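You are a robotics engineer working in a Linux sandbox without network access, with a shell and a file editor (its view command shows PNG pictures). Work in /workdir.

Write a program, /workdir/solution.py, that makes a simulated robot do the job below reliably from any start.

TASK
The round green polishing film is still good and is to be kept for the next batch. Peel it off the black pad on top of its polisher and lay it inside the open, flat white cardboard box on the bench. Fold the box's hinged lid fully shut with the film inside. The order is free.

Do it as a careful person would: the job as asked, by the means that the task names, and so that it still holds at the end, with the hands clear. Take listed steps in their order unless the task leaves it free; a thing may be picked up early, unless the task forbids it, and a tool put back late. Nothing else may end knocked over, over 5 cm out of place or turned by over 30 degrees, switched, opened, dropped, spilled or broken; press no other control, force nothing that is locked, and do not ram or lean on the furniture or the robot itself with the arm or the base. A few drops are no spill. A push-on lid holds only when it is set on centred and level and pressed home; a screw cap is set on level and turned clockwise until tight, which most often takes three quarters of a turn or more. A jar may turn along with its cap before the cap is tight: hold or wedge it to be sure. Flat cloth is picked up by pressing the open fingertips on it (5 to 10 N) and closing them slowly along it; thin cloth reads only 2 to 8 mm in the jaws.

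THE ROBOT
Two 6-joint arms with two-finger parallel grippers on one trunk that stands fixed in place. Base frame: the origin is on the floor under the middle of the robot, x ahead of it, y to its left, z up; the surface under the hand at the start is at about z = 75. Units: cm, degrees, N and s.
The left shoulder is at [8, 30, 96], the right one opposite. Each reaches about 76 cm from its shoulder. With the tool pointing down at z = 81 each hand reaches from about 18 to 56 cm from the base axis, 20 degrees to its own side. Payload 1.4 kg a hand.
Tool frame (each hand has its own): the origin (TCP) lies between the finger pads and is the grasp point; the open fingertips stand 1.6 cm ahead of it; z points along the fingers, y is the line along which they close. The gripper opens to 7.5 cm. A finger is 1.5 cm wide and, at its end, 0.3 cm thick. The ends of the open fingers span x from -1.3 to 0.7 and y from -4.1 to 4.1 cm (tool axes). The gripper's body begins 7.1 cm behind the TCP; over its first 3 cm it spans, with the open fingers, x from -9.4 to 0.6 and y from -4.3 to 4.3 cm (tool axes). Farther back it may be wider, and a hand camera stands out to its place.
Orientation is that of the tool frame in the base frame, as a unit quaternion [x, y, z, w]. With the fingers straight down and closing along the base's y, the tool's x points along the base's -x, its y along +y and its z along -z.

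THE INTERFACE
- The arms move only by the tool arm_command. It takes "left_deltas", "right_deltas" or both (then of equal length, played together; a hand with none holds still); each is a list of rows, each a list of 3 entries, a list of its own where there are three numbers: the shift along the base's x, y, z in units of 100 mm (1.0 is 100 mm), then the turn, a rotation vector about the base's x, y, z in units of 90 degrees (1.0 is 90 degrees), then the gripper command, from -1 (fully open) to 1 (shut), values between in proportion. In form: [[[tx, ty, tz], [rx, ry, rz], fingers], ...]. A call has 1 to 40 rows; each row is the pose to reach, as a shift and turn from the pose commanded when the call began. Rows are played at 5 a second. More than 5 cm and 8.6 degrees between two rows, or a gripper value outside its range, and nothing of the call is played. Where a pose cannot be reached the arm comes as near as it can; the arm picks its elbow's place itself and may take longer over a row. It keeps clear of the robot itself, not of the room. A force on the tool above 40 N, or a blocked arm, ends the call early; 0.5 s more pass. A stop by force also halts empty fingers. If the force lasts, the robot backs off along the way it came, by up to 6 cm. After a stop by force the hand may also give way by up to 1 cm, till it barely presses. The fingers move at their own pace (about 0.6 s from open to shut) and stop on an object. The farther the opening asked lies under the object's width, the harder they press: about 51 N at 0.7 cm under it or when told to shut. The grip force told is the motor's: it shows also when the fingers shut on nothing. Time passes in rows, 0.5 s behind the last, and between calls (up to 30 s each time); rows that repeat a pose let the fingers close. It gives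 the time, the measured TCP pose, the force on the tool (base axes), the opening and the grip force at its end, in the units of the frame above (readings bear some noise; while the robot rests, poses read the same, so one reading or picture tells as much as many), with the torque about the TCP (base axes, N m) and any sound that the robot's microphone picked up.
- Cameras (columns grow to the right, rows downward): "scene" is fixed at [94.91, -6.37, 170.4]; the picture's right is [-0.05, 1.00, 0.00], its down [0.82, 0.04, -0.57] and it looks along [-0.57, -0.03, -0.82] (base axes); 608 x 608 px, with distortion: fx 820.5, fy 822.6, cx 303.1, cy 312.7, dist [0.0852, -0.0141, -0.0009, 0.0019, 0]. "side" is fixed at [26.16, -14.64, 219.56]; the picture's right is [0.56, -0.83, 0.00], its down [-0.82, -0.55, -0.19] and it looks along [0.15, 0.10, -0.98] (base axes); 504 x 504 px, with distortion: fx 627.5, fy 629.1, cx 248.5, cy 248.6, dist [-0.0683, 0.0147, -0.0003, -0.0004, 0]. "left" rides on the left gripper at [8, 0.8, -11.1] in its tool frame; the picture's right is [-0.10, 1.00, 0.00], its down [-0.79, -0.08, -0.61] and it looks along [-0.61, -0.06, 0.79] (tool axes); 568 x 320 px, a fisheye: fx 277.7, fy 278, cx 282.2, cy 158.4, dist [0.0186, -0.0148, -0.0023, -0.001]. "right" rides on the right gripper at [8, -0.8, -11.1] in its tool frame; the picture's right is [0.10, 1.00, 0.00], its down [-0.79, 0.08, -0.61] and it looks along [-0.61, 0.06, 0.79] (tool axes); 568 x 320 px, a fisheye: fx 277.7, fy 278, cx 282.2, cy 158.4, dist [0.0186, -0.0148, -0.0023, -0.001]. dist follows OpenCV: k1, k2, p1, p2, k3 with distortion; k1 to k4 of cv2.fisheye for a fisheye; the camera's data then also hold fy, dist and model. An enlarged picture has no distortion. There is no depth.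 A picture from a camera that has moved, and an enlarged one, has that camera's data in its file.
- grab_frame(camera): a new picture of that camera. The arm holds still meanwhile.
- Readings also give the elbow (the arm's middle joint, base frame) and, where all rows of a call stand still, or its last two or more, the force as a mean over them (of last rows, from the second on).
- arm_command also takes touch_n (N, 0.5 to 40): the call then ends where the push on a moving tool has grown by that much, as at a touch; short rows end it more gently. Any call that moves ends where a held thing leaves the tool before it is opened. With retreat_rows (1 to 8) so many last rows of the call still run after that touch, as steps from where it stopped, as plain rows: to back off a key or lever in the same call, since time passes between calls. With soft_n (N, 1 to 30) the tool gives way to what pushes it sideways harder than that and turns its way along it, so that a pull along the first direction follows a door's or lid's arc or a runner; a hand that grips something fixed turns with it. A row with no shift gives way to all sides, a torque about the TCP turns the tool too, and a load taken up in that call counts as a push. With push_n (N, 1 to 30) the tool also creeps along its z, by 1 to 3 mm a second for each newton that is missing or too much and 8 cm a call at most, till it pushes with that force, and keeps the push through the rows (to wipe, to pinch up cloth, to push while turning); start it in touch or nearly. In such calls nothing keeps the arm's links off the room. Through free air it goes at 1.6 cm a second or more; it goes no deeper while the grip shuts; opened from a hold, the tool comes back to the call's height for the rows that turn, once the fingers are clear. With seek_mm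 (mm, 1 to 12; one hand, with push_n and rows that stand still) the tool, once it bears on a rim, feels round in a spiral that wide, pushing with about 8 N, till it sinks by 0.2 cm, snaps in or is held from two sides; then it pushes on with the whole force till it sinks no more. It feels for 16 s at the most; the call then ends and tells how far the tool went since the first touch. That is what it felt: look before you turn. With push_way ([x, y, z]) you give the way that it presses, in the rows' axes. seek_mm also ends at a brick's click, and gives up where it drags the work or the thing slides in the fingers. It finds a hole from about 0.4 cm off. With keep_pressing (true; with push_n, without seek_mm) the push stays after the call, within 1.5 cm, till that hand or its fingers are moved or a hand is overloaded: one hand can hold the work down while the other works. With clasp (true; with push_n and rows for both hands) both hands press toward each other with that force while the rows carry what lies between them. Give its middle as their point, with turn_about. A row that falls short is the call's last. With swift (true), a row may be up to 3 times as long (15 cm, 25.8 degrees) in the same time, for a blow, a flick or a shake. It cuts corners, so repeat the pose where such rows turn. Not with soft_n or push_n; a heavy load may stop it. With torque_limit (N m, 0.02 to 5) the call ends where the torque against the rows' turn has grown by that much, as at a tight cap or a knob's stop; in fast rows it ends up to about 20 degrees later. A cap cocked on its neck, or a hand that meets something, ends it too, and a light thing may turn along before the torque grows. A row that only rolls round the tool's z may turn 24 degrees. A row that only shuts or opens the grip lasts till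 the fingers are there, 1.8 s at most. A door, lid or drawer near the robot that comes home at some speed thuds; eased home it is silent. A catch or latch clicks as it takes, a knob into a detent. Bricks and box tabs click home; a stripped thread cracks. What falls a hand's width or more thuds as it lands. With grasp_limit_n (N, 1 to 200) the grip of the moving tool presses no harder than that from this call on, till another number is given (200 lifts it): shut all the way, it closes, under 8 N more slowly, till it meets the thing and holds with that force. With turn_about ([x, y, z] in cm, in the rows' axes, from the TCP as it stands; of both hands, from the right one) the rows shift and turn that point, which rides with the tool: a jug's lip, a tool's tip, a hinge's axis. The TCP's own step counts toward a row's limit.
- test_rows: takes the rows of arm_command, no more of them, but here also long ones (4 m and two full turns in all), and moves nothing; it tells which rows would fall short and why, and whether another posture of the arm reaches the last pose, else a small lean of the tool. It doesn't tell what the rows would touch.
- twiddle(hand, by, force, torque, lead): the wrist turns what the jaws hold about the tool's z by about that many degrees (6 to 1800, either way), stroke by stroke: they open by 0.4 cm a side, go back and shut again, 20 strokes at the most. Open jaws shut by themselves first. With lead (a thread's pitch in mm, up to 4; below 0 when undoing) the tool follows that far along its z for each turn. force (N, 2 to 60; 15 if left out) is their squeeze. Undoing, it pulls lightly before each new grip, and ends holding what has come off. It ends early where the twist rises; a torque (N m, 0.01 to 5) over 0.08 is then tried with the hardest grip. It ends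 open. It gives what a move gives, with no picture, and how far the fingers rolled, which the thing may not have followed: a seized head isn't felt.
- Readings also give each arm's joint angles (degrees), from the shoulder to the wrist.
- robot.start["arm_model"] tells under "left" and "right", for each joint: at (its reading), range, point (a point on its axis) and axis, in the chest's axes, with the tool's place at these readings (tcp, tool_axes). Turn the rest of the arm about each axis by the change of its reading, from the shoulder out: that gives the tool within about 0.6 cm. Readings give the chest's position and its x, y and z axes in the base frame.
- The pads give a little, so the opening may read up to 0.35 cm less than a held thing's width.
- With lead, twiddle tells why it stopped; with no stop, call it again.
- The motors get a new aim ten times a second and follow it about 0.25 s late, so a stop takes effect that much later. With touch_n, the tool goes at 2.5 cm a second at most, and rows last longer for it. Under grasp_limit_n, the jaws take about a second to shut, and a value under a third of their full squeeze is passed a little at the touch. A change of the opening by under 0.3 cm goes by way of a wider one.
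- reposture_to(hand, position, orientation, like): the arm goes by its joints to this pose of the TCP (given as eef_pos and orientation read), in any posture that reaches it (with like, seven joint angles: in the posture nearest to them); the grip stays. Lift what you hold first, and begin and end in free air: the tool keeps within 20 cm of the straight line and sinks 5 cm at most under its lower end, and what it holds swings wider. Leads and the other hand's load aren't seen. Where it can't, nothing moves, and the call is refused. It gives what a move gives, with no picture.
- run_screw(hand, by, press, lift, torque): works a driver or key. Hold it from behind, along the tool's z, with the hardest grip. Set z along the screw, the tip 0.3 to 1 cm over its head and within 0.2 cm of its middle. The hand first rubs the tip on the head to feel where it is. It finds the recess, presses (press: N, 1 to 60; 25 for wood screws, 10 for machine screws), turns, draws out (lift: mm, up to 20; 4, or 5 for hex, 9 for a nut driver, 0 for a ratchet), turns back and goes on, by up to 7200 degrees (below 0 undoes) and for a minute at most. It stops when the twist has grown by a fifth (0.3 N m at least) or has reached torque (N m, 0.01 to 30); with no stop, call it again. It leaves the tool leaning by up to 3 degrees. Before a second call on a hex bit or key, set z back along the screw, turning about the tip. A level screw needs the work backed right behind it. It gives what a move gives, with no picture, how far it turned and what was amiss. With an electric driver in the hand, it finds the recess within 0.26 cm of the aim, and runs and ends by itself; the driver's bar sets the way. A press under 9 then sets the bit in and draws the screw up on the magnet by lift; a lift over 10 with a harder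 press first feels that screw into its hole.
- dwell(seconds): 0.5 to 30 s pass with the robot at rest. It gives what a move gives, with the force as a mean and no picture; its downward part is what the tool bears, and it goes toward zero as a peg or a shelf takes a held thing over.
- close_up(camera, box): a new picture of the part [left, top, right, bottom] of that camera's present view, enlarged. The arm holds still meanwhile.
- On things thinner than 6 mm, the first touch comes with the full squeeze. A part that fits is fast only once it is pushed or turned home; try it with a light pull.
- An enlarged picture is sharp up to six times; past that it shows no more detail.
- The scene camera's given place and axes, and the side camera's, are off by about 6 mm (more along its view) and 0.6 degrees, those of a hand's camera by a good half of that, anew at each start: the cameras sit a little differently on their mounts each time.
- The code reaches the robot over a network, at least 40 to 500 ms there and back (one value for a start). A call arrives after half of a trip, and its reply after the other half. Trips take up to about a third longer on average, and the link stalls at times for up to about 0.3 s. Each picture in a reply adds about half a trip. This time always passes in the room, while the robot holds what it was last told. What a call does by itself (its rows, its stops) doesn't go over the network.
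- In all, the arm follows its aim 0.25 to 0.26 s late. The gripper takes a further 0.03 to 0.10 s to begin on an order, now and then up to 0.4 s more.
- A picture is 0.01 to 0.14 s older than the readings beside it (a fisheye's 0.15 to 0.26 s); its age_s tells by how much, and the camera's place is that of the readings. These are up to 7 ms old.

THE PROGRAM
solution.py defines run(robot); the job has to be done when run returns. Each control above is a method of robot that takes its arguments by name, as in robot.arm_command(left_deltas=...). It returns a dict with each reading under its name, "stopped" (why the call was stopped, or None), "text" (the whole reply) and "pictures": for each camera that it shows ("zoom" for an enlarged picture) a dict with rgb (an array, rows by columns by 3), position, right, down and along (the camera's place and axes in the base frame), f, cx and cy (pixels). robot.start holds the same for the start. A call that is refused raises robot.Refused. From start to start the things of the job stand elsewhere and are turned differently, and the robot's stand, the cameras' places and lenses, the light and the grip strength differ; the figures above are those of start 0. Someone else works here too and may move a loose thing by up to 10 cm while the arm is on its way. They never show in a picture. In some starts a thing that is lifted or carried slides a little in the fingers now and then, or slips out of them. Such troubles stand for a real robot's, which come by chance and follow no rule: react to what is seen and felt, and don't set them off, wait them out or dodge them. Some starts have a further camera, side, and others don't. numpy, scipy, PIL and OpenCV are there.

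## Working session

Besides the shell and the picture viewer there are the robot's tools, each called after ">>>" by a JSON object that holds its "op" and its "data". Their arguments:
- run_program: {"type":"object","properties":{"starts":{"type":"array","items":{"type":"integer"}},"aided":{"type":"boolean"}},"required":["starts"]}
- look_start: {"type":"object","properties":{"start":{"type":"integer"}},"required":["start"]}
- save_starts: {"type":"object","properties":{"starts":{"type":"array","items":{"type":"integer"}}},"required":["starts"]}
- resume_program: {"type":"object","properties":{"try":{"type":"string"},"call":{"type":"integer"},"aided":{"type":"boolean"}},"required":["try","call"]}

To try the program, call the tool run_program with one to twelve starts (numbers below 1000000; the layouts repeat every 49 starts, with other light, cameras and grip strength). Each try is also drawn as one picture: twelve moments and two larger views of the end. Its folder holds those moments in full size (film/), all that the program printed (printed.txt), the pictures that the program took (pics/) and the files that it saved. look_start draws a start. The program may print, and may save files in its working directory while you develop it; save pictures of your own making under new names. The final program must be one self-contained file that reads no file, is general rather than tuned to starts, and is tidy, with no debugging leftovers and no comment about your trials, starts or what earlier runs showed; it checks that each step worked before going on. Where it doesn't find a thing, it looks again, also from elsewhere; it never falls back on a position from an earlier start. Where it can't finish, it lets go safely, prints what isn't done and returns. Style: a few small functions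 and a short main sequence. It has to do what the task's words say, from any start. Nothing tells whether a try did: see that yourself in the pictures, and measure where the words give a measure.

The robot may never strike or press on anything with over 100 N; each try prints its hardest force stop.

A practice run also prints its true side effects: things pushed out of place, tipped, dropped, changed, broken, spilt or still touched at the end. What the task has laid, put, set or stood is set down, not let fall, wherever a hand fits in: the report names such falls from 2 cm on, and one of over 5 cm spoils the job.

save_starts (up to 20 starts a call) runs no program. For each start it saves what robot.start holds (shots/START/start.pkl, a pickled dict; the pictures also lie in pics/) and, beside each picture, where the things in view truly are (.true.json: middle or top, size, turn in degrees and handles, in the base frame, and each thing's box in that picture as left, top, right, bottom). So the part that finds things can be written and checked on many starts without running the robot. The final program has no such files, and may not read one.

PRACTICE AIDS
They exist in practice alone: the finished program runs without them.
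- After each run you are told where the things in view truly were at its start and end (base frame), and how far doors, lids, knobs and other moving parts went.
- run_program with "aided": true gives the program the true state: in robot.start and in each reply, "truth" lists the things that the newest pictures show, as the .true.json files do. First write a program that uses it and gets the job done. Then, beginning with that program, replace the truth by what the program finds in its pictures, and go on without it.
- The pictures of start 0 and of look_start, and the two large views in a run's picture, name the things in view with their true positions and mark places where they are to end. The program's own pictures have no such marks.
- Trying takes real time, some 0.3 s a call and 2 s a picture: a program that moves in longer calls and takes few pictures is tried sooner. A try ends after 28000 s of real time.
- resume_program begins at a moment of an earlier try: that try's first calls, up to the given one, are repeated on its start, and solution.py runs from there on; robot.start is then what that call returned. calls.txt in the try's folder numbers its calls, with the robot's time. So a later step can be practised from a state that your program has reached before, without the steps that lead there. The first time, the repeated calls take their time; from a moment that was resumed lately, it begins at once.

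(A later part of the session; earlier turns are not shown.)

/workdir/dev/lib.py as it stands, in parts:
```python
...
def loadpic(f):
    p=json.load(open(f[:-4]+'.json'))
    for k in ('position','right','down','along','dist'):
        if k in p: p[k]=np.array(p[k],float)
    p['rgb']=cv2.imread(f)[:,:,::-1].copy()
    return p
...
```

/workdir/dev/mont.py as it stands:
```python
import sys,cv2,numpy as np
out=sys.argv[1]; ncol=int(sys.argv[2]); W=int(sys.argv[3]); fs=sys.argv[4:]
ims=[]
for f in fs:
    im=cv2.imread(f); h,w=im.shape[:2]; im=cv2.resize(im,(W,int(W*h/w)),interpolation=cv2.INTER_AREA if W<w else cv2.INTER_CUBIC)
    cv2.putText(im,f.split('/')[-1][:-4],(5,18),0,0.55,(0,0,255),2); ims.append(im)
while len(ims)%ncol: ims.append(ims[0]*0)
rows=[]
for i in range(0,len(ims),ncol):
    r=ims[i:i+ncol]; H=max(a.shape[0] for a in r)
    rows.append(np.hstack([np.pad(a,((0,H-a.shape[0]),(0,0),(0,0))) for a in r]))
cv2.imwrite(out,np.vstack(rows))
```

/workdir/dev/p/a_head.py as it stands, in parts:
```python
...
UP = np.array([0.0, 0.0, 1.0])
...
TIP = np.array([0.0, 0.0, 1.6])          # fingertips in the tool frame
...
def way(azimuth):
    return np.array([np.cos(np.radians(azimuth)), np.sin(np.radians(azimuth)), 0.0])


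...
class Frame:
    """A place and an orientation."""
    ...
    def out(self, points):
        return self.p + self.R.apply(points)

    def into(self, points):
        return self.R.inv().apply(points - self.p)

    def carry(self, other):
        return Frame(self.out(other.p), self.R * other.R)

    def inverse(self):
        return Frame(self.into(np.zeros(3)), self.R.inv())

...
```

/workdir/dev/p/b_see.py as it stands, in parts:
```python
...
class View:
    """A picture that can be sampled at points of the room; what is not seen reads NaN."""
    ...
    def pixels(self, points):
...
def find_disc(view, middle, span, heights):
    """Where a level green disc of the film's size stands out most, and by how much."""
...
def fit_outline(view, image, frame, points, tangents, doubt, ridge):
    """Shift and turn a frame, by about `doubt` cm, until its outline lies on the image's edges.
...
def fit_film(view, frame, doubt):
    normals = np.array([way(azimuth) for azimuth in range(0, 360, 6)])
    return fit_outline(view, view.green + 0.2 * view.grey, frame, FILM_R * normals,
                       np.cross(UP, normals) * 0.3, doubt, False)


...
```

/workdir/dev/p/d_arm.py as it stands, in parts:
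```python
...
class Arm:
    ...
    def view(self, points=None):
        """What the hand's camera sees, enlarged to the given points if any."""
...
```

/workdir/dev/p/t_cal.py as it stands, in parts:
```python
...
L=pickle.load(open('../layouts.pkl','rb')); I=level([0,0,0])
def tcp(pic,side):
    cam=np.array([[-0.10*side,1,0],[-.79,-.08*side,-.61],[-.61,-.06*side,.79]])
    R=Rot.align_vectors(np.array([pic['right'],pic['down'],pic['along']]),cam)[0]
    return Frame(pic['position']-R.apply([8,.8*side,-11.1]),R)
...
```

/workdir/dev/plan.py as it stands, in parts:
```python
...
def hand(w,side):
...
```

View /workdir/runs/015_start7/film.png

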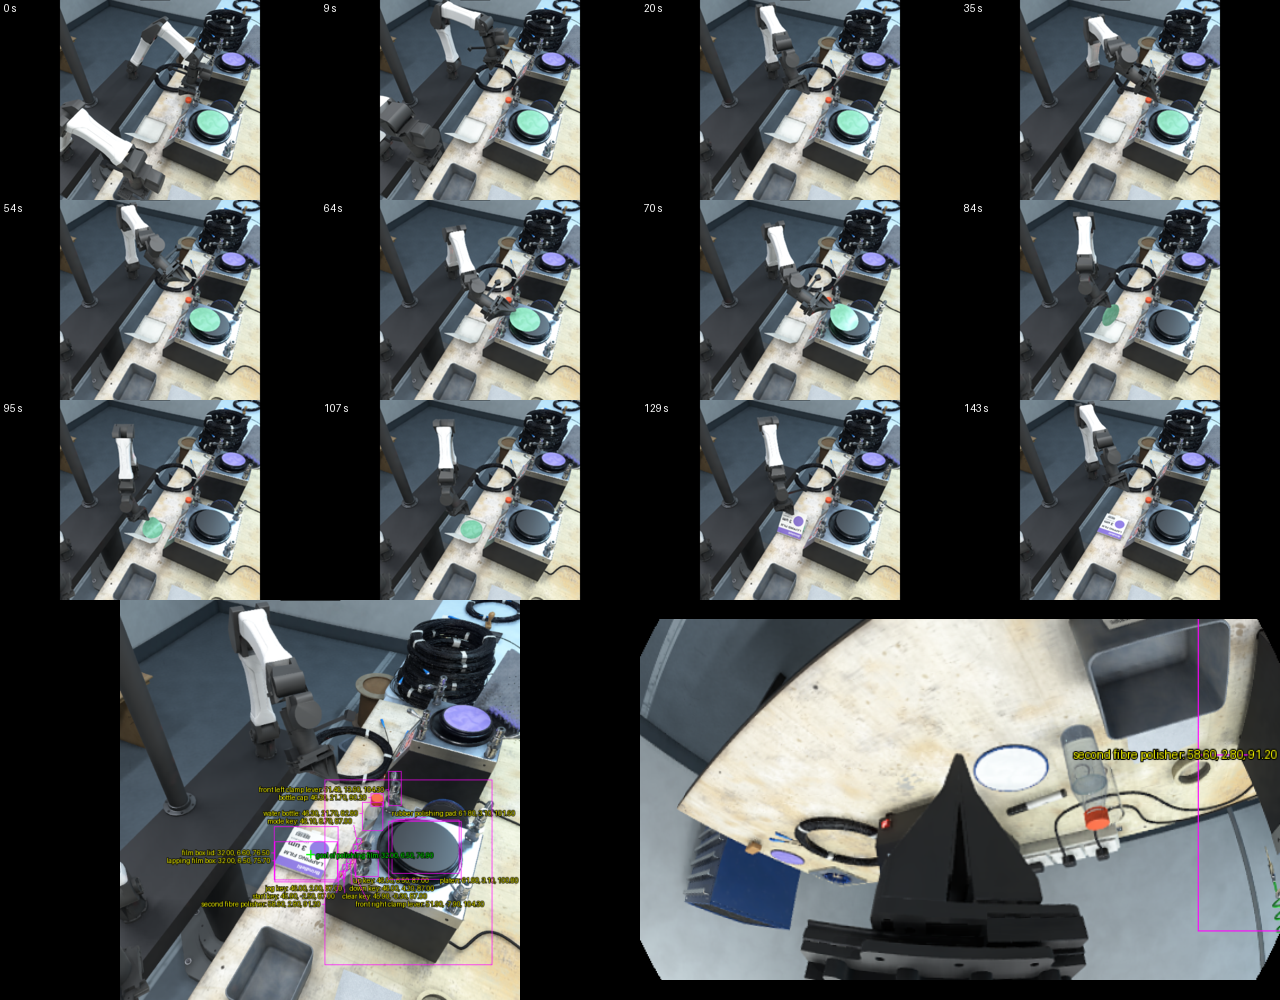

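```bash
cd /workdir/runs/015_start7/pics; python3 /workdir/dev/mont.py /workdir/dev/m.png 3 568 009_left.png 015_left.png 036_left.png 045_left.png 054_left.png 059_left.png 070_left.png 074_left.png 084_left.png 086_left.png 100_left.png 101_zoom.png; cat ../printed.txt
```

```text
(no output)
```

View /workdir/dev/m.png

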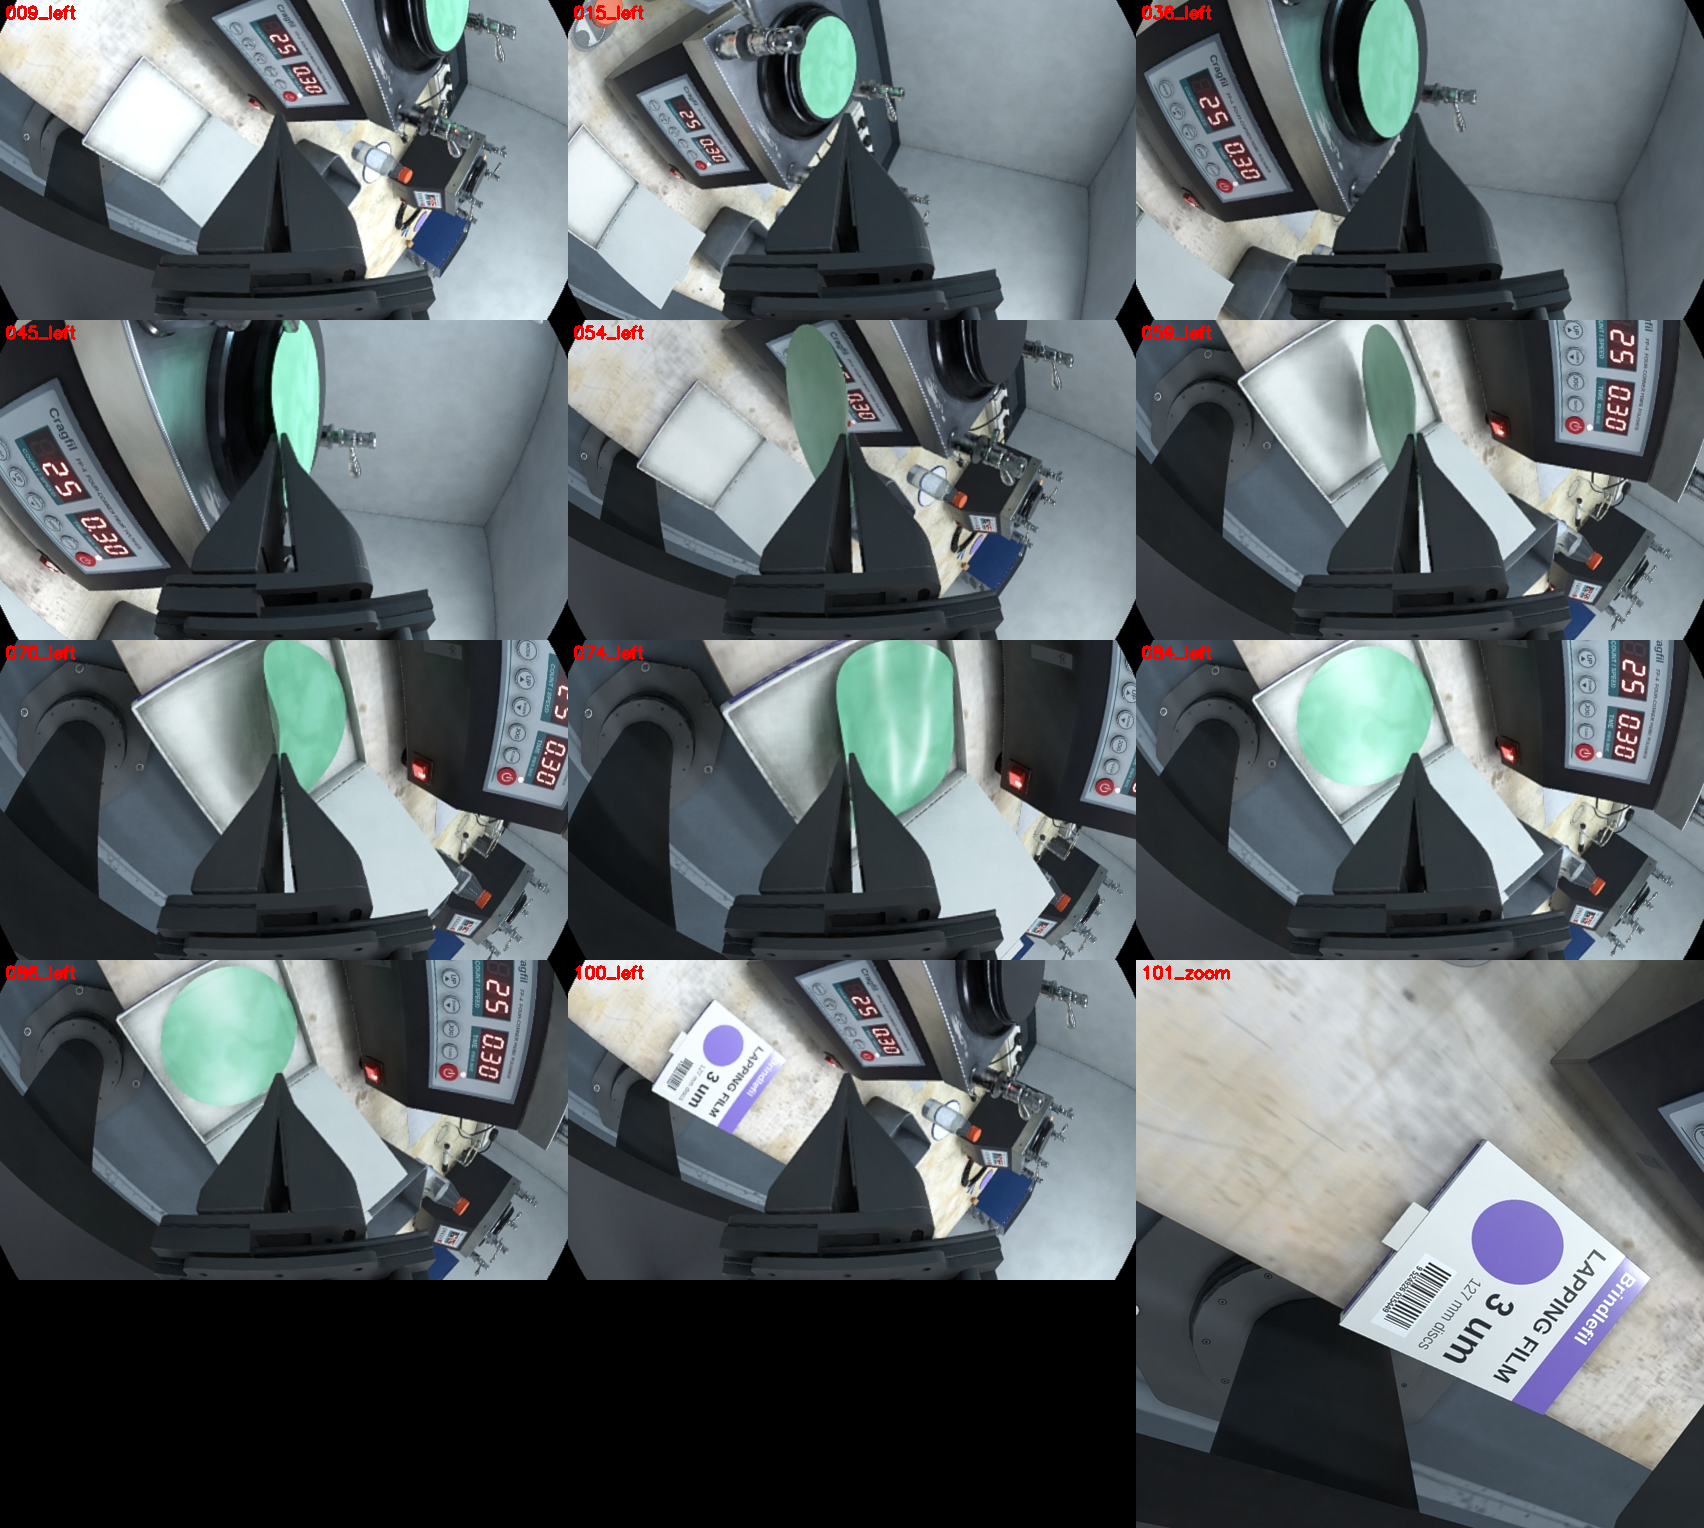

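```bash
cd /workdir/dev/p; cat > t_tip3.py <<'E'
from t_cal import *
FINGER=np.array([[0.85,2.27,-6.2],[0.84,2.25,-5.45],[0.79,0.65,-1.45],[0.75,0.2,1.3]])
def fit_fingers(view,image,hand):
    corners=np.vstack([FINGER,FINGER[::-1]*[1,-1,1]])
    points=np.linspace(corners[:-1],corners[1:],19)[1::2].reshape(-1,3); tang=np.tile(np.diff(corners,axis=0),(9,1)); tang*=0.1/np.linalg.norm(tang,axis=1)[:,None]
    eye=hand.into(view.eye)
    f,clear=fit_outline(view,-image,Frame(view.eye,hand.R),points-eye,tang,0.3,False)
    return Frame(f.out(-eye),f.R),clear,points
M=[]
for s in (0,13,16,19,23,29,34,7):
    side=1 if L[s]['film'][1]>0 else -1
    f=sorted(x for x in glob.glob(f'/workdir/runs/013_start{s}/pics/*.png') if '000_' not in x and 'zoom' not in x)
    ps=[loadpic(x) for x in f]
    v=View(ps[0]); P=tcp(ps[0],side); o=[]
    for sel in (ps,ps[:2]):
        G=np.max([View(p).grey for p in sel],0); H,clear,pts=fit_fingers(v,G,P); E=P.inverse().carry(H)
        o.append('%s %s %.2f'%(E.out(TIP)-TIP,E.R.as_rotvec(degrees=True).round(1),clear.mean()))
        if sel is ps: M.append(np.r_[E.out(TIP)-TIP,E.R.as_rotvec(degrees=True)])
    print(s,side,len(ps),' | '.join(o))
print(np.mean(M,0),np.std(M,0))
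E
python3 t_tip3.py; python3 t_tip2.py; grep -n "slide_film\|peel_film\|lay_film\|snap\|film_offset" /workdir/runs/015_start0/log.txt | cut -c1-220 | tail -42
```

```text
0 -1 4 [-0.42  0.31 -0.01] [ 0.1 -0.5 -0.1] 0.86 | [-0.43  0.33  0.01] [-0.  -0.5 -0.1] 0.74
13 1 4 [-0.11  0.04  0.44] [-0.1 -0.  -0.2] 0.85 | [-0.13 -0.03  0.41] [ 0.4 -0.3 -0.3] 0.71
16 1 4 [ 0.17 -0.39 -0.03] [ 0.2 -0.3  0.1] 0.88 | [ 0.17 -0.38 -0.01] [ 0.1 -0.2  0.4] 0.86
19 -1 4 [-0.21 -0.24 -0.01] [ 0.4 -0.4  0.2] 0.83 | [-0.28 -0.25  0.11] [ 0.8 -0.3  0.2] 0.78
23 1 4 [ 0.07  0.14 -0.39] [-0.2 -0.5 -0.1] 0.84 | [ 0.11  0.15 -0.45] [-0.2 -0.4 -0.3] 0.81
29 -1 4 [ 0.12 -0.17 -0.04] [ 0.4 -0.3  0. ] 0.84 | [ 0.18 -0.17 -0.15] [ 0.4 -0.1  0. ] 0.71
34 -1 4 [-0.03 -0.22  0.11] [ 0.5 -0.3  0.1] 0.85 | [-0.07 -0.21  0.18] [ 0.4 -0.3  0.1] 0.79
7 1 4 [ 0.86  0.01 -0.46] [-0.1 -0.4  0.2] 0.87 | [ 0.92 -0.   -0.61] [-0.  -0.2  0.2] 0.79
[ 0.06 -0.07 -0.05  0.16 -0.32  0.01] [0.35 0.22 0.26 0.25 0.13 0.15]
82 mean [ 0.07  0.01 -0.15 -0.04 -0.48  0.02  0.54 22.89  0.5 ] median [ 0.05  0.03 -0.09  0.01 -0.49 -0.02  0.52 22.    0.5 ] std [ 0.26  0.22  0.3   0.45  0.35  0.4   0.07 14.31  0.5 ]
along -0.15886903360381324 0.32873289100495595 perp -0.01700253698276417 0.2184065357755114
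[-0.48  0.39 -0.18  0.34 -0.89 -0.64  0.54  0.    0.  ]
[-0.09  0.06  0.47 -0.54  0.07 -0.2   0.55 13.    1.  ]
[ 0.23 -0.39 -0.06  0.14 -0.71 -0.03  0.79 16.    1.  ]
[-0.2  -0.13 -0.06  0.54 -0.69  0.03  0.51 19.    0.  ]
[ 0.23  0.16 -0.47 -0.44 -0.49 -0.22  0.52 23.    1.  ]
[ 0.2  -0.11 -0.08  0.21 -0.44  0.07  0.53 29.    0.  ]
[-0.16 -0.15  0.14  0.32 -0.91 -0.19  0.48 34.    0.  ]
[ 0.99 -0.11 -0.58 -0.03 -0.04 -0.41  0.46  7.    1.  ]
50:#38 slide_film:542 r t 105.5 cmd [ 64.58  -6.17 101.6 ] lag [1.12 0.08 2.65] dR [ 2.5 -4.7 -0.1] w 0.0 F [6.4 2.4 2.4]
51:      snap TRUE film [68.8, -7.8, 101.9] top 101.9 box [44.7, -15.1, 75.7] yaw -11.0 tilt 0 hinge 79 lid 125.0
52:#41 slide_film:543 r t 109.7 cmd [ 65.38  -6.18 106.1 ] lag [-0.04 -0.16  0.29] dR [ 0.2 -0.3 -0.2] w 0.0 F [-7.4 -4.5 -2.4]
53:#42 slide_film:544 r t 112.5 cmd [ 61.05  -6.13 112.1 ] lag [ 0.31 -0.04 -1.15] dR [-0.4  0.8 -0.1] w 0.0 F [ 1.8  0.8 -0.2]
58:   #45 slide_film -> <[ 69.19  -7.19 102.23] yaw 1.1 tilt [-0.1  0. ]> TRUE film [68.3, -7.9, 101.9] top 101.9 box [44.7, -15.1, 75.7] yaw -11.0 tilt 0 hinge 79 lid 125.0
60:#46 peel_film:558 r t 122.3 cmd [ 55.25 -10.82 112.93] lag [ 0.2  -0.25 -0.42] dR [-0.3  0.7 -0.6] w 0.0 F [4.7 1.2 1.1]
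61:#47 peel_film:559 r t 124.7 cmd [ 58.64  -9.94 107.03] lag [-0.25  0.06  0.57] dR [ 0.5 -0.4 -0.2] w 0.0 F [0.1 1.  1.8]
65:#50 peel_film:562 r t 128.2 cmd [ 59.77  -9.47 103.43] lag [-0.06  0.2   0.63] dR [ 0.3 -0.2 -0.4] w 2.59 F [-1.   0.   2.5]
66:#51 peel_film:563+ r t 130.9 cmd [ 63.22  -8.79 102.2 ] lag [-0.38 -0.03 -0.04] dR [ 0.   0.3 -0.1] w 2.59 F [-4.8 -2.5  0.5]
67:#52 peel_film:563+ r t 132.4 cmd [ 63.54  -8.55 102.86] lag [-0.59 -0.19 -0.59] dR [-0.8  1.7 -0.1] w 2.63 F [-7.8 -2.2  1.2]
68:#53 peel_film:563+ r t 134.0 cmd [ 63.75  -8.4  103.42] lag [-0.79 -0.32 -1.1 ] dR [-1.3  2.9 -0.6] w 2.64 F [-7.7 -1.8 -0.7]
69:#54 peel_film:563+ r t 135.5 cmd [ 63.95  -8.26 103.92] lag [-0.96 -0.42 -1.61] dR [-1.8  4.  -1.1] w 2.63 F [-11.7  -4.3   1.1]
70:#55 peel_film:564 r t 137.7 cmd [ 63.95  -8.26 103.92] lag [-1.21 -0.48 -2.42] dR [-2.4  5.4 -1.4] w 0.15 F [-11.6  -3.8   1.2]
71:      snap TRUE film [66.8, -8.2, 103.4] top 108.2 box [44.7, -15.1, 75.7] yaw -11.0 tilt 0 hinge 79 lid 125.0
72:#58 peel_film:565 r t 141.5 cmd [ 62.99  -8.8  106.93] lag [-0.    0.18 -1.36] dR [-0.3  0.9  0.1] w 0.15 F [ 0.7  0.  -2.5]
73:#59 peel_film:566 r t 144.7 cmd [ 55.25 -10.82 112.93] lag [ 0.43  0.1  -0.07] dR [ 0.  -0.   0.3] w 0.15 F [ 3.4  0.8 -1.4]
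74:   #59 peel_film -> True TRUE film [60.7, -9.5, 108.4] top 111.9 box [44.7, -15.1, 75.7] yaw -11.0 tilt 0 hinge 79 lid 125.0
86:#65 lay_film:588 r t 160.0 cmd [ 44.06 -15.03  93.91] lag [ 0.08 -0.05  0.57] dR [ 0.5 -0.6  0.3] w 0.15 F [-1.2 -1.9  1.1]
87:#66 lay_film:590+ r t 163.7 cmd [ 43.98 -14.98  87.34] lag [0.22 0.14 0.49] dR [ 0.4 -0.6  0.2] w 0.15 F [ 0.5 -0.6  2.3]
88:#67 lay_film:590+ r t 165.0 cmd [ 43.84 -15.18  87.42] lag [0.15 0.03 0.13] dR [ 0.2 -0.2 -0.1] w 0.15 F [ 1.1  1.2 -0.3]
89:#68 lay_film:590+ r t 166.2 cmd [ 43.91 -15.06  87.79] lag [ 0.06  0.   -0.25] dR [-0.2  0.2 -0.3] w 0.15 F [-2.7 -3.4 -1.2]
90:#69 lay_film:590+ r t 167.4 cmd [ 44.   -15.04  88.16] lag [ 0.08 -0.   -0.32] dR [-0.3  0.4 -0. ] w 0.15 F [ 1.5  1.  -1.9]
94:#72 lay_film:590+ r t 171.1 cmd [ 44.85 -14.45  86.29] lag [-0.12 -0.08  0.13] dR [0.2 0.2 0. ] w 0.15 F [ 0.  -1.6  0.5]
95:#73 lay_film:590+ r t 172.7 cmd [ 45.04 -14.37  85.83] lag [-0.24 -0.1  -0.04] dR [0.3 0.4 0.2] w 0.15 F [-2.3 -2.2  1.3]
96:#74 lay_film:590+ r t 173.9 cmd [ 45.16 -14.36  86.01] lag [-0.06 -0.06  0.01] dR [ 0.2  0.2 -0.1] w 0.15 F [-2.9 -2.7  0.2]
97:#75 lay_film:590+ r t 175.1 cmd [ 44.98 -14.39  85.95] lag [ 0.17 -0.    0.08] dR [ 0.  -0.2 -0.2] w 0.15 F [ 2.   0.6 -0.6]
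101:#78 lay_film:590+ r t 179.5 cmd [ 43.27 -14.44  81.79] lag [0.17 0.17 0.32] dR [ 0.5 -0.5 -0.1] w 0.15 F [-3.8 -2.4  2.2]
102:#79 lay_film:590+ r t 180.6 cmd [ 43.26 -14.61  81.55] lag [0.2  0.34 0.41] dR [ 0.7 -0.8  0.1] w 0.15 F [1.2 0.2 2.5]
103:#80 lay_film:590+ r t 181.8 cmd [ 43.23 -14.78  81.47] lag [0.14 0.25 0.3 ] dR [ 0.6 -0.6  0.1] w 0.15 F [-0.9  0.2  1.1]
107:#83 lay_film:590+ r t 185.9 cmd [ 42.39 -14.87  78.29] lag [0.37 0.11 0.32] dR [ 0.3 -0.1  0.2] w 0.15 F [ 0.6 -1.   1.7]
108:#84 lay_film:590+ r t 187.1 cmd [ 42.16 -14.73  78.27] lag [0.36 0.09 0.2 ] dR [ 0.3 -0.3 -0.1] w 0.15 F [0.8 0.3 1.4]
112:#87 lay_film:596+ r t 189.8 cmd [ 42.22 -14.49  78.39] lag [ 0.27 -0.04  0.01] dR [ 0.  -0.7 -0.3] w 0.15 F [ 1.4 -0.2 -0.2]
113:#88 lay_film:596+ r t 191.1 cmd [ 42.31 -14.35  78.58] lag [ 0.11 -0.17 -0.18] dR [-0.4 -0.7 -0.4] w 0.15 F [ 1.7  1.7 -3.3]
114:#89 lay_film:596+ r t 192.2 cmd [ 42.48 -14.23  78.77] lag [-0.02 -0.14 -0.25] dR [-0.4 -0.3 -0.1] w 0.15 F [ 0.7  0.4 -3.3]
115:#90 lay_film:597 r t 194.4 cmd [ 42.48 -14.23  78.77] lag [-0.03 -0.11 -0.26] dR [-0.5 -0.3 -0.2] w 2.01 F [ 0.8 -0.3 -1.2]
116:      snap TRUE film [46.1, -14.0, 77.4] top 78.3 box [44.7, -15.1, 75.7] yaw -11.0 tilt 0 hinge 79 lid 125.0 inbox [ 1.34 -1.17  1.7 ]
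117:#93 lay_film:598 r t 198.5 cmd [ 40.77 -14.42  81.82] lag [ 0.32  0.17 -0.36] dR [ 0.2 -0.3 -0. ] w 2.01 F [ 3.1  0.6 -1.8]
118:#94 lay_film:599 r t 201.1 cmd [ 45.39 -14.13  87.93] lag [-0.21  0.1  -0.41] dR [-0.3  0.5  0.1] w 2.01 F [-0.8 -0.6 -2.1]
119:#95 lay_film:600 r t 203.2 cmd [ 45.39 -14.13  87.93] lag [-0.16  0.04 -0.41] dR [-0.2  0.6 -0. ] w 0.0 F [ 1.1  1.6 -1.1]
120:      snap TRUE film [45.1, -14.5, 75.6] top 76.5 box [44.7, -15.1, 75.7] yaw -11.0 tilt 0 hinge 79 lid 125.0 inbox [ 0.66 -0.28 -0.1 ]
121:   #97 lay_film -> <[ 46.63 -14.01  75.05] yaw 80.4 tilt [0. 0.]> TRUE film [45.1, -14.5, 75.6] top 76.5 box [44.7, -15.1, 75.7] yaw -11.0 tilt 0 hinge 79 lid 125.0 inbox [ 0.66 -0.28 -0.1 ]
127:   #99 film_offset -> <[ 46.56 -14.31  75.06] yaw 80.1 tilt [0. 0.]> [ 0.73 -0.29  0.75] TRUE film [45.1, -14.5, 75.6] top 76.5 box [44.7, -15.1, 75.7] yaw -11.0 tilt 0 hinge 79 lid 125.0 inbox [ 0.66 -0.28 -0.1 ]
```

```bash
cd /workdir/runs/015_start0; sed -n 18,72p log.txt | cut -c1-200 | grep -v "find_disc\|fit_film"; ls pics | tr '\n' ' ' | sed 's/[0-9]*_[a-z]*.json//g'
```

```text
#10 look_at_pad:503 r t 35.2 cmd [ 55.82 -12.17 113.92] lag [-0.35  0.09 -0.17] dR [-0.2  0.9  0.6] w 0.0 F [-4.  -2.2 -2.9]
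   #12 sight_film -> <[ 72.47  -7.2  100.21] yaw 0.5 tilt [3.4 0.6]> TRUE film [71.8, -6.9, 101.9] top 101.9 box [44.7, -15.1, 75.7] yaw -11.0 tilt 0 hinge 79 lid 125.0
   offsets [ 1.5  3.   0.9 -3.8  1.   0.4]
   choose pen 1.00 reach 3.5 clear 3.4 heading -1 tilt 72 q [ 27.  46.  46. 110.  26.   9.]
#13 look_at_pad:503 r t 39.2 cmd [ 56.75 -11.96 114.1 ] lag [-0.16  0.02  0.16] dR [-0.1 -0.5 -0.1] w 0.0 F [-7.7 -4.1 -4.4]
   #15 sight_film -> <[ 72.72  -6.16 102.16] yaw 0.0 tilt [0.3 0.1]> TRUE film [71.8, -6.9, 101.9] top 101.9 box [44.7, -15.1, 75.7] yaw -11.0 tilt 0 hinge 79 lid 125.0
#16 slide_film:540 r t 45.3 cmd [ 61.05  -6.13 112.1 ] lag [-0.06 -0.22  0.13] dR [-0.3  0.3  0.3] w 0.0 F [-6.  -3.6 -2.7]
#17 slide_film:541 r t 48.7 cmd [ 67.05  -6.2  104.1 ] lag [-0.25  0.09  0.88] dR [ 0.6 -0.7 -0.2] w 0.0 F [0.2 1.  1.5]
#18 slide_film:542 r t 53.6 cmd [ 64.25  -6.17 101.6 ] lag [1.18 0.02 2.65] dR [ 2.6 -4.7 -0.2] w 0.0 F [7.5 1.4 2.6]
      snap TRUE film [70.8, -7.3, 101.9] top 101.9 box [44.7, -15.1, 75.7] yaw -11.0 tilt 0 hinge 79 lid 125.0
#21 slide_film:543 r t 58.0 cmd [ 65.05  -6.18 106.1 ] lag [ 0.02 -0.09  0.44] dR [ 0.3 -0.6 -0.3] w 0.0 F [-6.7 -3.9 -1.7]
#22 slide_film:544 r t 60.5 cmd [ 61.05  -6.13 112.1 ] lag [ 0.34  0.14 -1.29] dR [-0.5  0.8  0.1] w 0.0 F [-1.4 -2.8 -4.1]
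#23 look_at_pad:503 r t 65.2 cmd [ 56.75 -11.96 114.1 ] lag [ 0.26  0.23 -0.19] dR [ 0.2 -0.3 -0. ] w 0.0 F [1.  0.5 0.4]
   #25 sight_film -> <[ 71.58  -6.56 102.23] yaw -0.5 tilt [0.3 0.2]> TRUE film [70.7, -7.3, 101.9] top 101.9 box [44.7, -15.1, 75.7] yaw -11.0 tilt 0 hinge 79 lid 125.0
#26 slide_film:540 r t 71.7 cmd [ 61.05  -6.13 112.1 ] lag [-0.28 -0.32  0.29] dR [-0.3  0.   0.2] w 0.0 F [1.8 0.5 0.8]
#27 slide_film:541 r t 75.1 cmd [ 67.05  -6.2  104.1 ] lag [-0.21  0.05  0.84] dR [ 0.3 -0.5 -0.1] w 0.0 F [-1.3  0.9  0.7]
#28 slide_film:542 r t 79.8 cmd [ 64.25  -6.17 101.6 ] lag [1.35 0.1  2.66] dR [ 2.6 -4.9 -0.4] w 0.0 F [7.9 2.9 3.2]
      snap TRUE film [69.8, -7.6, 101.9] top 101.9 box [44.7, -15.1, 75.7] yaw -11.0 tilt 0 hinge 79 lid 125.0
#31 slide_film:543 r t 84.0 cmd [ 65.05  -6.18 106.1 ] lag [-0.   -0.12  0.06] dR [ 0.  -0.2 -0.5] w 0.0 F [-5.1 -2.3 -2.6]
#32 slide_film:544 r t 86.6 cmd [ 61.05  -6.13 112.1 ] lag [ 0.4   0.03 -1.06] dR [-0.2  0.8  0.1] w 0.0 F [ 2.8  1.4 -1.5]
#33 look_at_pad:503 r t 91.2 cmd [ 56.75 -11.96 114.1 ] lag [ 0.22  0.25 -0.28] dR [ 0.2 -0.1 -0.1] w 0.0 F [5.1 3.  3.8]
   #35 sight_film -> <[ 70.13  -6.88 102.22] yaw 0.4 tilt [0.2 0. ]> TRUE film [69.2, -7.7, 101.9] top 101.9 box [44.7, -15.1, 75.7] yaw -11.0 tilt 0 hinge 79 lid 125.0
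#36 slide_film:540 r t 97.3 cmd [ 61.05  -6.13 112.1 ] lag [-0.19 -0.17  0.19] dR [-0.2  0.4  0.4] w 0.0 F [-3.9 -2.9 -1.1]
#37 slide_film:541 r t 100.9 cmd [ 67.05  -6.2  104.1 ] lag [-0.19  0.09  0.69] dR [ 0.4 -0.3 -0.1] w 0.0 F [1.4 1.2 2. ]
#38 slide_film:542 r t 105.5 cmd [ 64.58  -6.17 101.6 ] lag [1.12 0.08 2.65] dR [ 2.5 -4.7 -0.1] w 0.0 F [6.4 2.4 2.4]
      snap TRUE film [68.8, -7.8, 101.9] top 101.9 box [44.7, -15.1, 75.7] yaw -11.0 tilt 0 hinge 79 lid 125.0
#41 slide_film:543 r t 109.7 cmd [ 65.38  -6.18 106.1 ] lag [-0.04 -0.16  0.29] dR [ 0.2 -0.3 -0.2] w 0.0 F [-7.4 -4.5 -2.4]
#42 slide_film:544 r t 112.5 cmd [ 61.05  -6.13 112.1 ] lag [ 0.31 -0.04 -1.15] dR [-0.4  0.8 -0.1] w 0.0 F [ 1.8  0.8 -0.2]
#43 look_at_pad:503 r t 117.3 cmd [ 56.75 -11.96 114.1 ] lag [ 0.24  0.21 -0.42] dR [ 0.1  0.  -0. ] w 0.0 F [ 0.1  0.3 -1.2]
   #45 sight_film -> <[ 69.19  -7.19 102.23] yaw 1.1 tilt [-0.1  0. ]> TRUE film [68.3, -7.9, 101.9] top 101.9 box [44.7, -15.1, 75.7] yaw -11.0 tilt 0 hinge 79 lid 125.0
   #45 slide_film -> <[ 69.19  -7.19 102.23] yaw 1.1 tilt [-0.1  0. ]> TRUE film [68.3, -7.9, 101.9] top 101.9 box [44.7, -15.1, 75.7] yaw -11.0 tilt 0 hinge 79 lid 125.0
   choose pen 0.00 reach 7.9 clear 2.1 heading 15 tilt 72 q [ 28.  60.  80.  89.  13. -86.]
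#46 peel_film:558 r t 122.3 cmd [ 55.25 -10.82 112.93] lag [ 0.2  -0.25 -0.42] dR [-0.3  0.7 -0.6] w 0.0 F [4.7 1.2 1.1]
#47 peel_film:559 r t 124.7 cmd [ 58.64  -9.94 107.03] lag [-0.25  0.06  0.57] dR [ 0.5 -0.4 -0.2] w 0.0 F [0.1 1.  1.8]
   #49 sight_film -> <[ 69.35  -6.97 102.13] yaw 0.1 tilt [ 0.4 -0.3]> TRUE film [68.3, -7.9, 101.9] top 101.9 box [44.7, -15.1, 75.7] yaw -11.0 tilt 0 hinge 79 lid 125.0
#50 peel_film:562 r t 128.2 cmd [ 59.77  -9.47 103.43] lag [-0.06  0.2   0.63] dR [ 0.3 -0.2 -0.4] w 2.59 F [-1.   0.   2.5]
#51 peel_film:563+ r t 130.9 cmd [ 63.22  -8.79 102.2 ] lag [-0.38 -0.03 -0.04] dR [ 0.   0.3 -0.1] w 2.59 F [-4.8 -2.5  0.5]
#52 peel_film:563+ r t 132.4 cmd [ 63.54  -8.55 102.86] lag [-0.59 -0.19 -0.59] dR [-0.8  1.7 -0.1] w 2.63 F [-7.8 -2.2  1.2]
#53 peel_film:563+ r t 134.0 cmd [ 63.75  -8.4  103.42] lag [-0.79 -0.32 -1.1 ] dR [-1.3  2.9 -0.6] w 2.64 F [-7.7 -1.8 -0.7]
#54 peel_film:563+ r t 135.5 cmd [ 63.95  -8.26 103.92] lag [-0.96 -0.42 -1.61] dR [-1.8  4.  -1.1] w 2.63 F [-11.7  -4.3   1.1]
#55 peel_film:564 r t 137.7 cmd [ 63.95  -8.26 103.92] lag [-1.21 -0.48 -2.42] dR [-2.4  5.4 -1.4] w 0.15 F [-11.6  -3.8   1.2]
      snap TRUE film [66.8, -8.2, 103.4] top 108.2 box [44.7, -15.1, 75.7] yaw -11.0 tilt 0 hinge 79 lid 125.0
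#58 peel_film:565 r t 141.5 cmd [ 62.99  -8.8  106.93] lag [-0.    0.18 -1.36] dR [-0.3  0.9  0.1] w 0.15 F [ 0.7  0.  -2.5]
 000_left.png  000_right.png  000_scene.png  000_side.png  004_scene.png  009_right.png  010_right.png  011_zoom.png  016_right.png  017_zoom.png  019_right.png  020_zoom.png  026_right.png  027_zoom.png  032_right.png  033_zoom.png  039_right.png  040_zoom.png  046_right.png  047_zoom.png  053_right.png  054_zoom.png  060_right.png  061_zoom.png  065_right.png  066_zoom.png  074_right.png  075_zoom.png  082_right.png  083_right.png  084_zoom.png  091_right.png  092_zoom.png  098_right.png  099_zoom.png  104_right.png  105_zoom.png  108_right.png  109_zoom.png  115_right.png  116_zoom.png  121_right.png  122_zoom.png  123_right.png  124_zoom.png  137_right.png  138_zoom.png 
```

```bash
cd /workdir/dev/p; cat > t_ring.py <<'E'
from t_cal import *
ims=[]
for f,s in (('/workdir/runs/015_start7/pics/016_zoom.png',7),('/workdir/runs/015_start7/pics/015_left.png',7)):
    pic=loadpic(f); v=View(pic)
    if 'zoom' in f:
        sc,f0=find_disc(v,L[s]['film'],8,np.arange(95,109.)); g,sup=fit_film(v,f0,2)
    im=(255*(pic['rgb'][:,:,::-1]/255.)**.5).astype(np.uint8).copy(); k=1
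    if 'zoom' not in f: k=4; im=cv2.resize(im,None,fx=k,fy=k,interpolation=cv2.INTER_CUBIC)
    for r,z,c in ((6.35,0,(0,0,255)),(7.1,-.5,(0,255,255)),(7.1,-1.7,(0,255,255)),(9,-2.8,(255,0,0)),(9,-2,(255,0,255))):
        for a in range(0,360,8):
            u=(v.pixels(g.out(r*way(a)+z*UP))+.5)*k-.5; cv2.circle(im,tuple(int(x) for x in u),1,c,-1)
    if k>1: im=im[0:640,700:1340]
    ims.append(cv2.resize(im,(int(im.shape[1]*800/im.shape[0]),800)))
cv2.imwrite('../m.png',np.hstack(ims))
E
python3 t_ring.py; cd /workdir/runs/015_start0/pics; python3 /workdir/dev/mont.py /workdir/dev/m1.png 2 700 074_right.png 075_zoom.png; grep -o '"name": "[^"]*"' /workdir/shots/*/pics/*.true.json | cut -d: -f3 | sort | uniq -c | sort -rn | head -40; grep -h -o '{"name": "platen[^}]*}' /workdir/shots/7/pics/*.true.json;  grep -h -o '{"name": "rubber[^}]*}' /workdir/shots/7/pics/*.true.json
```

```text
    300  "mains switch"
    256  "start key"
    232  "bottle cap"
    200  "clear key"
    196  "polishing film"
    196  "lapping film box"
    196  "film box lid"
    176  "jog key"
    172  "water bottle"
    172  "waste water tub"
    172  "masking tape roll"
    168  "mode key"
    160  "down key"
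    148  "short-tailed cable coil"
    148  "front right clamp lever"
    128  "up key"
     36  "cable tail"
     24  "rubber polishing pad"
     20  "front left clamp lever"
     12  "second fibre polisher"
      8  "clear plastic bag"
      4  "platen crank"
      4  "lint-free wipe"
      4  "first fibre polisher"
      4  "clear plastic tub"
```

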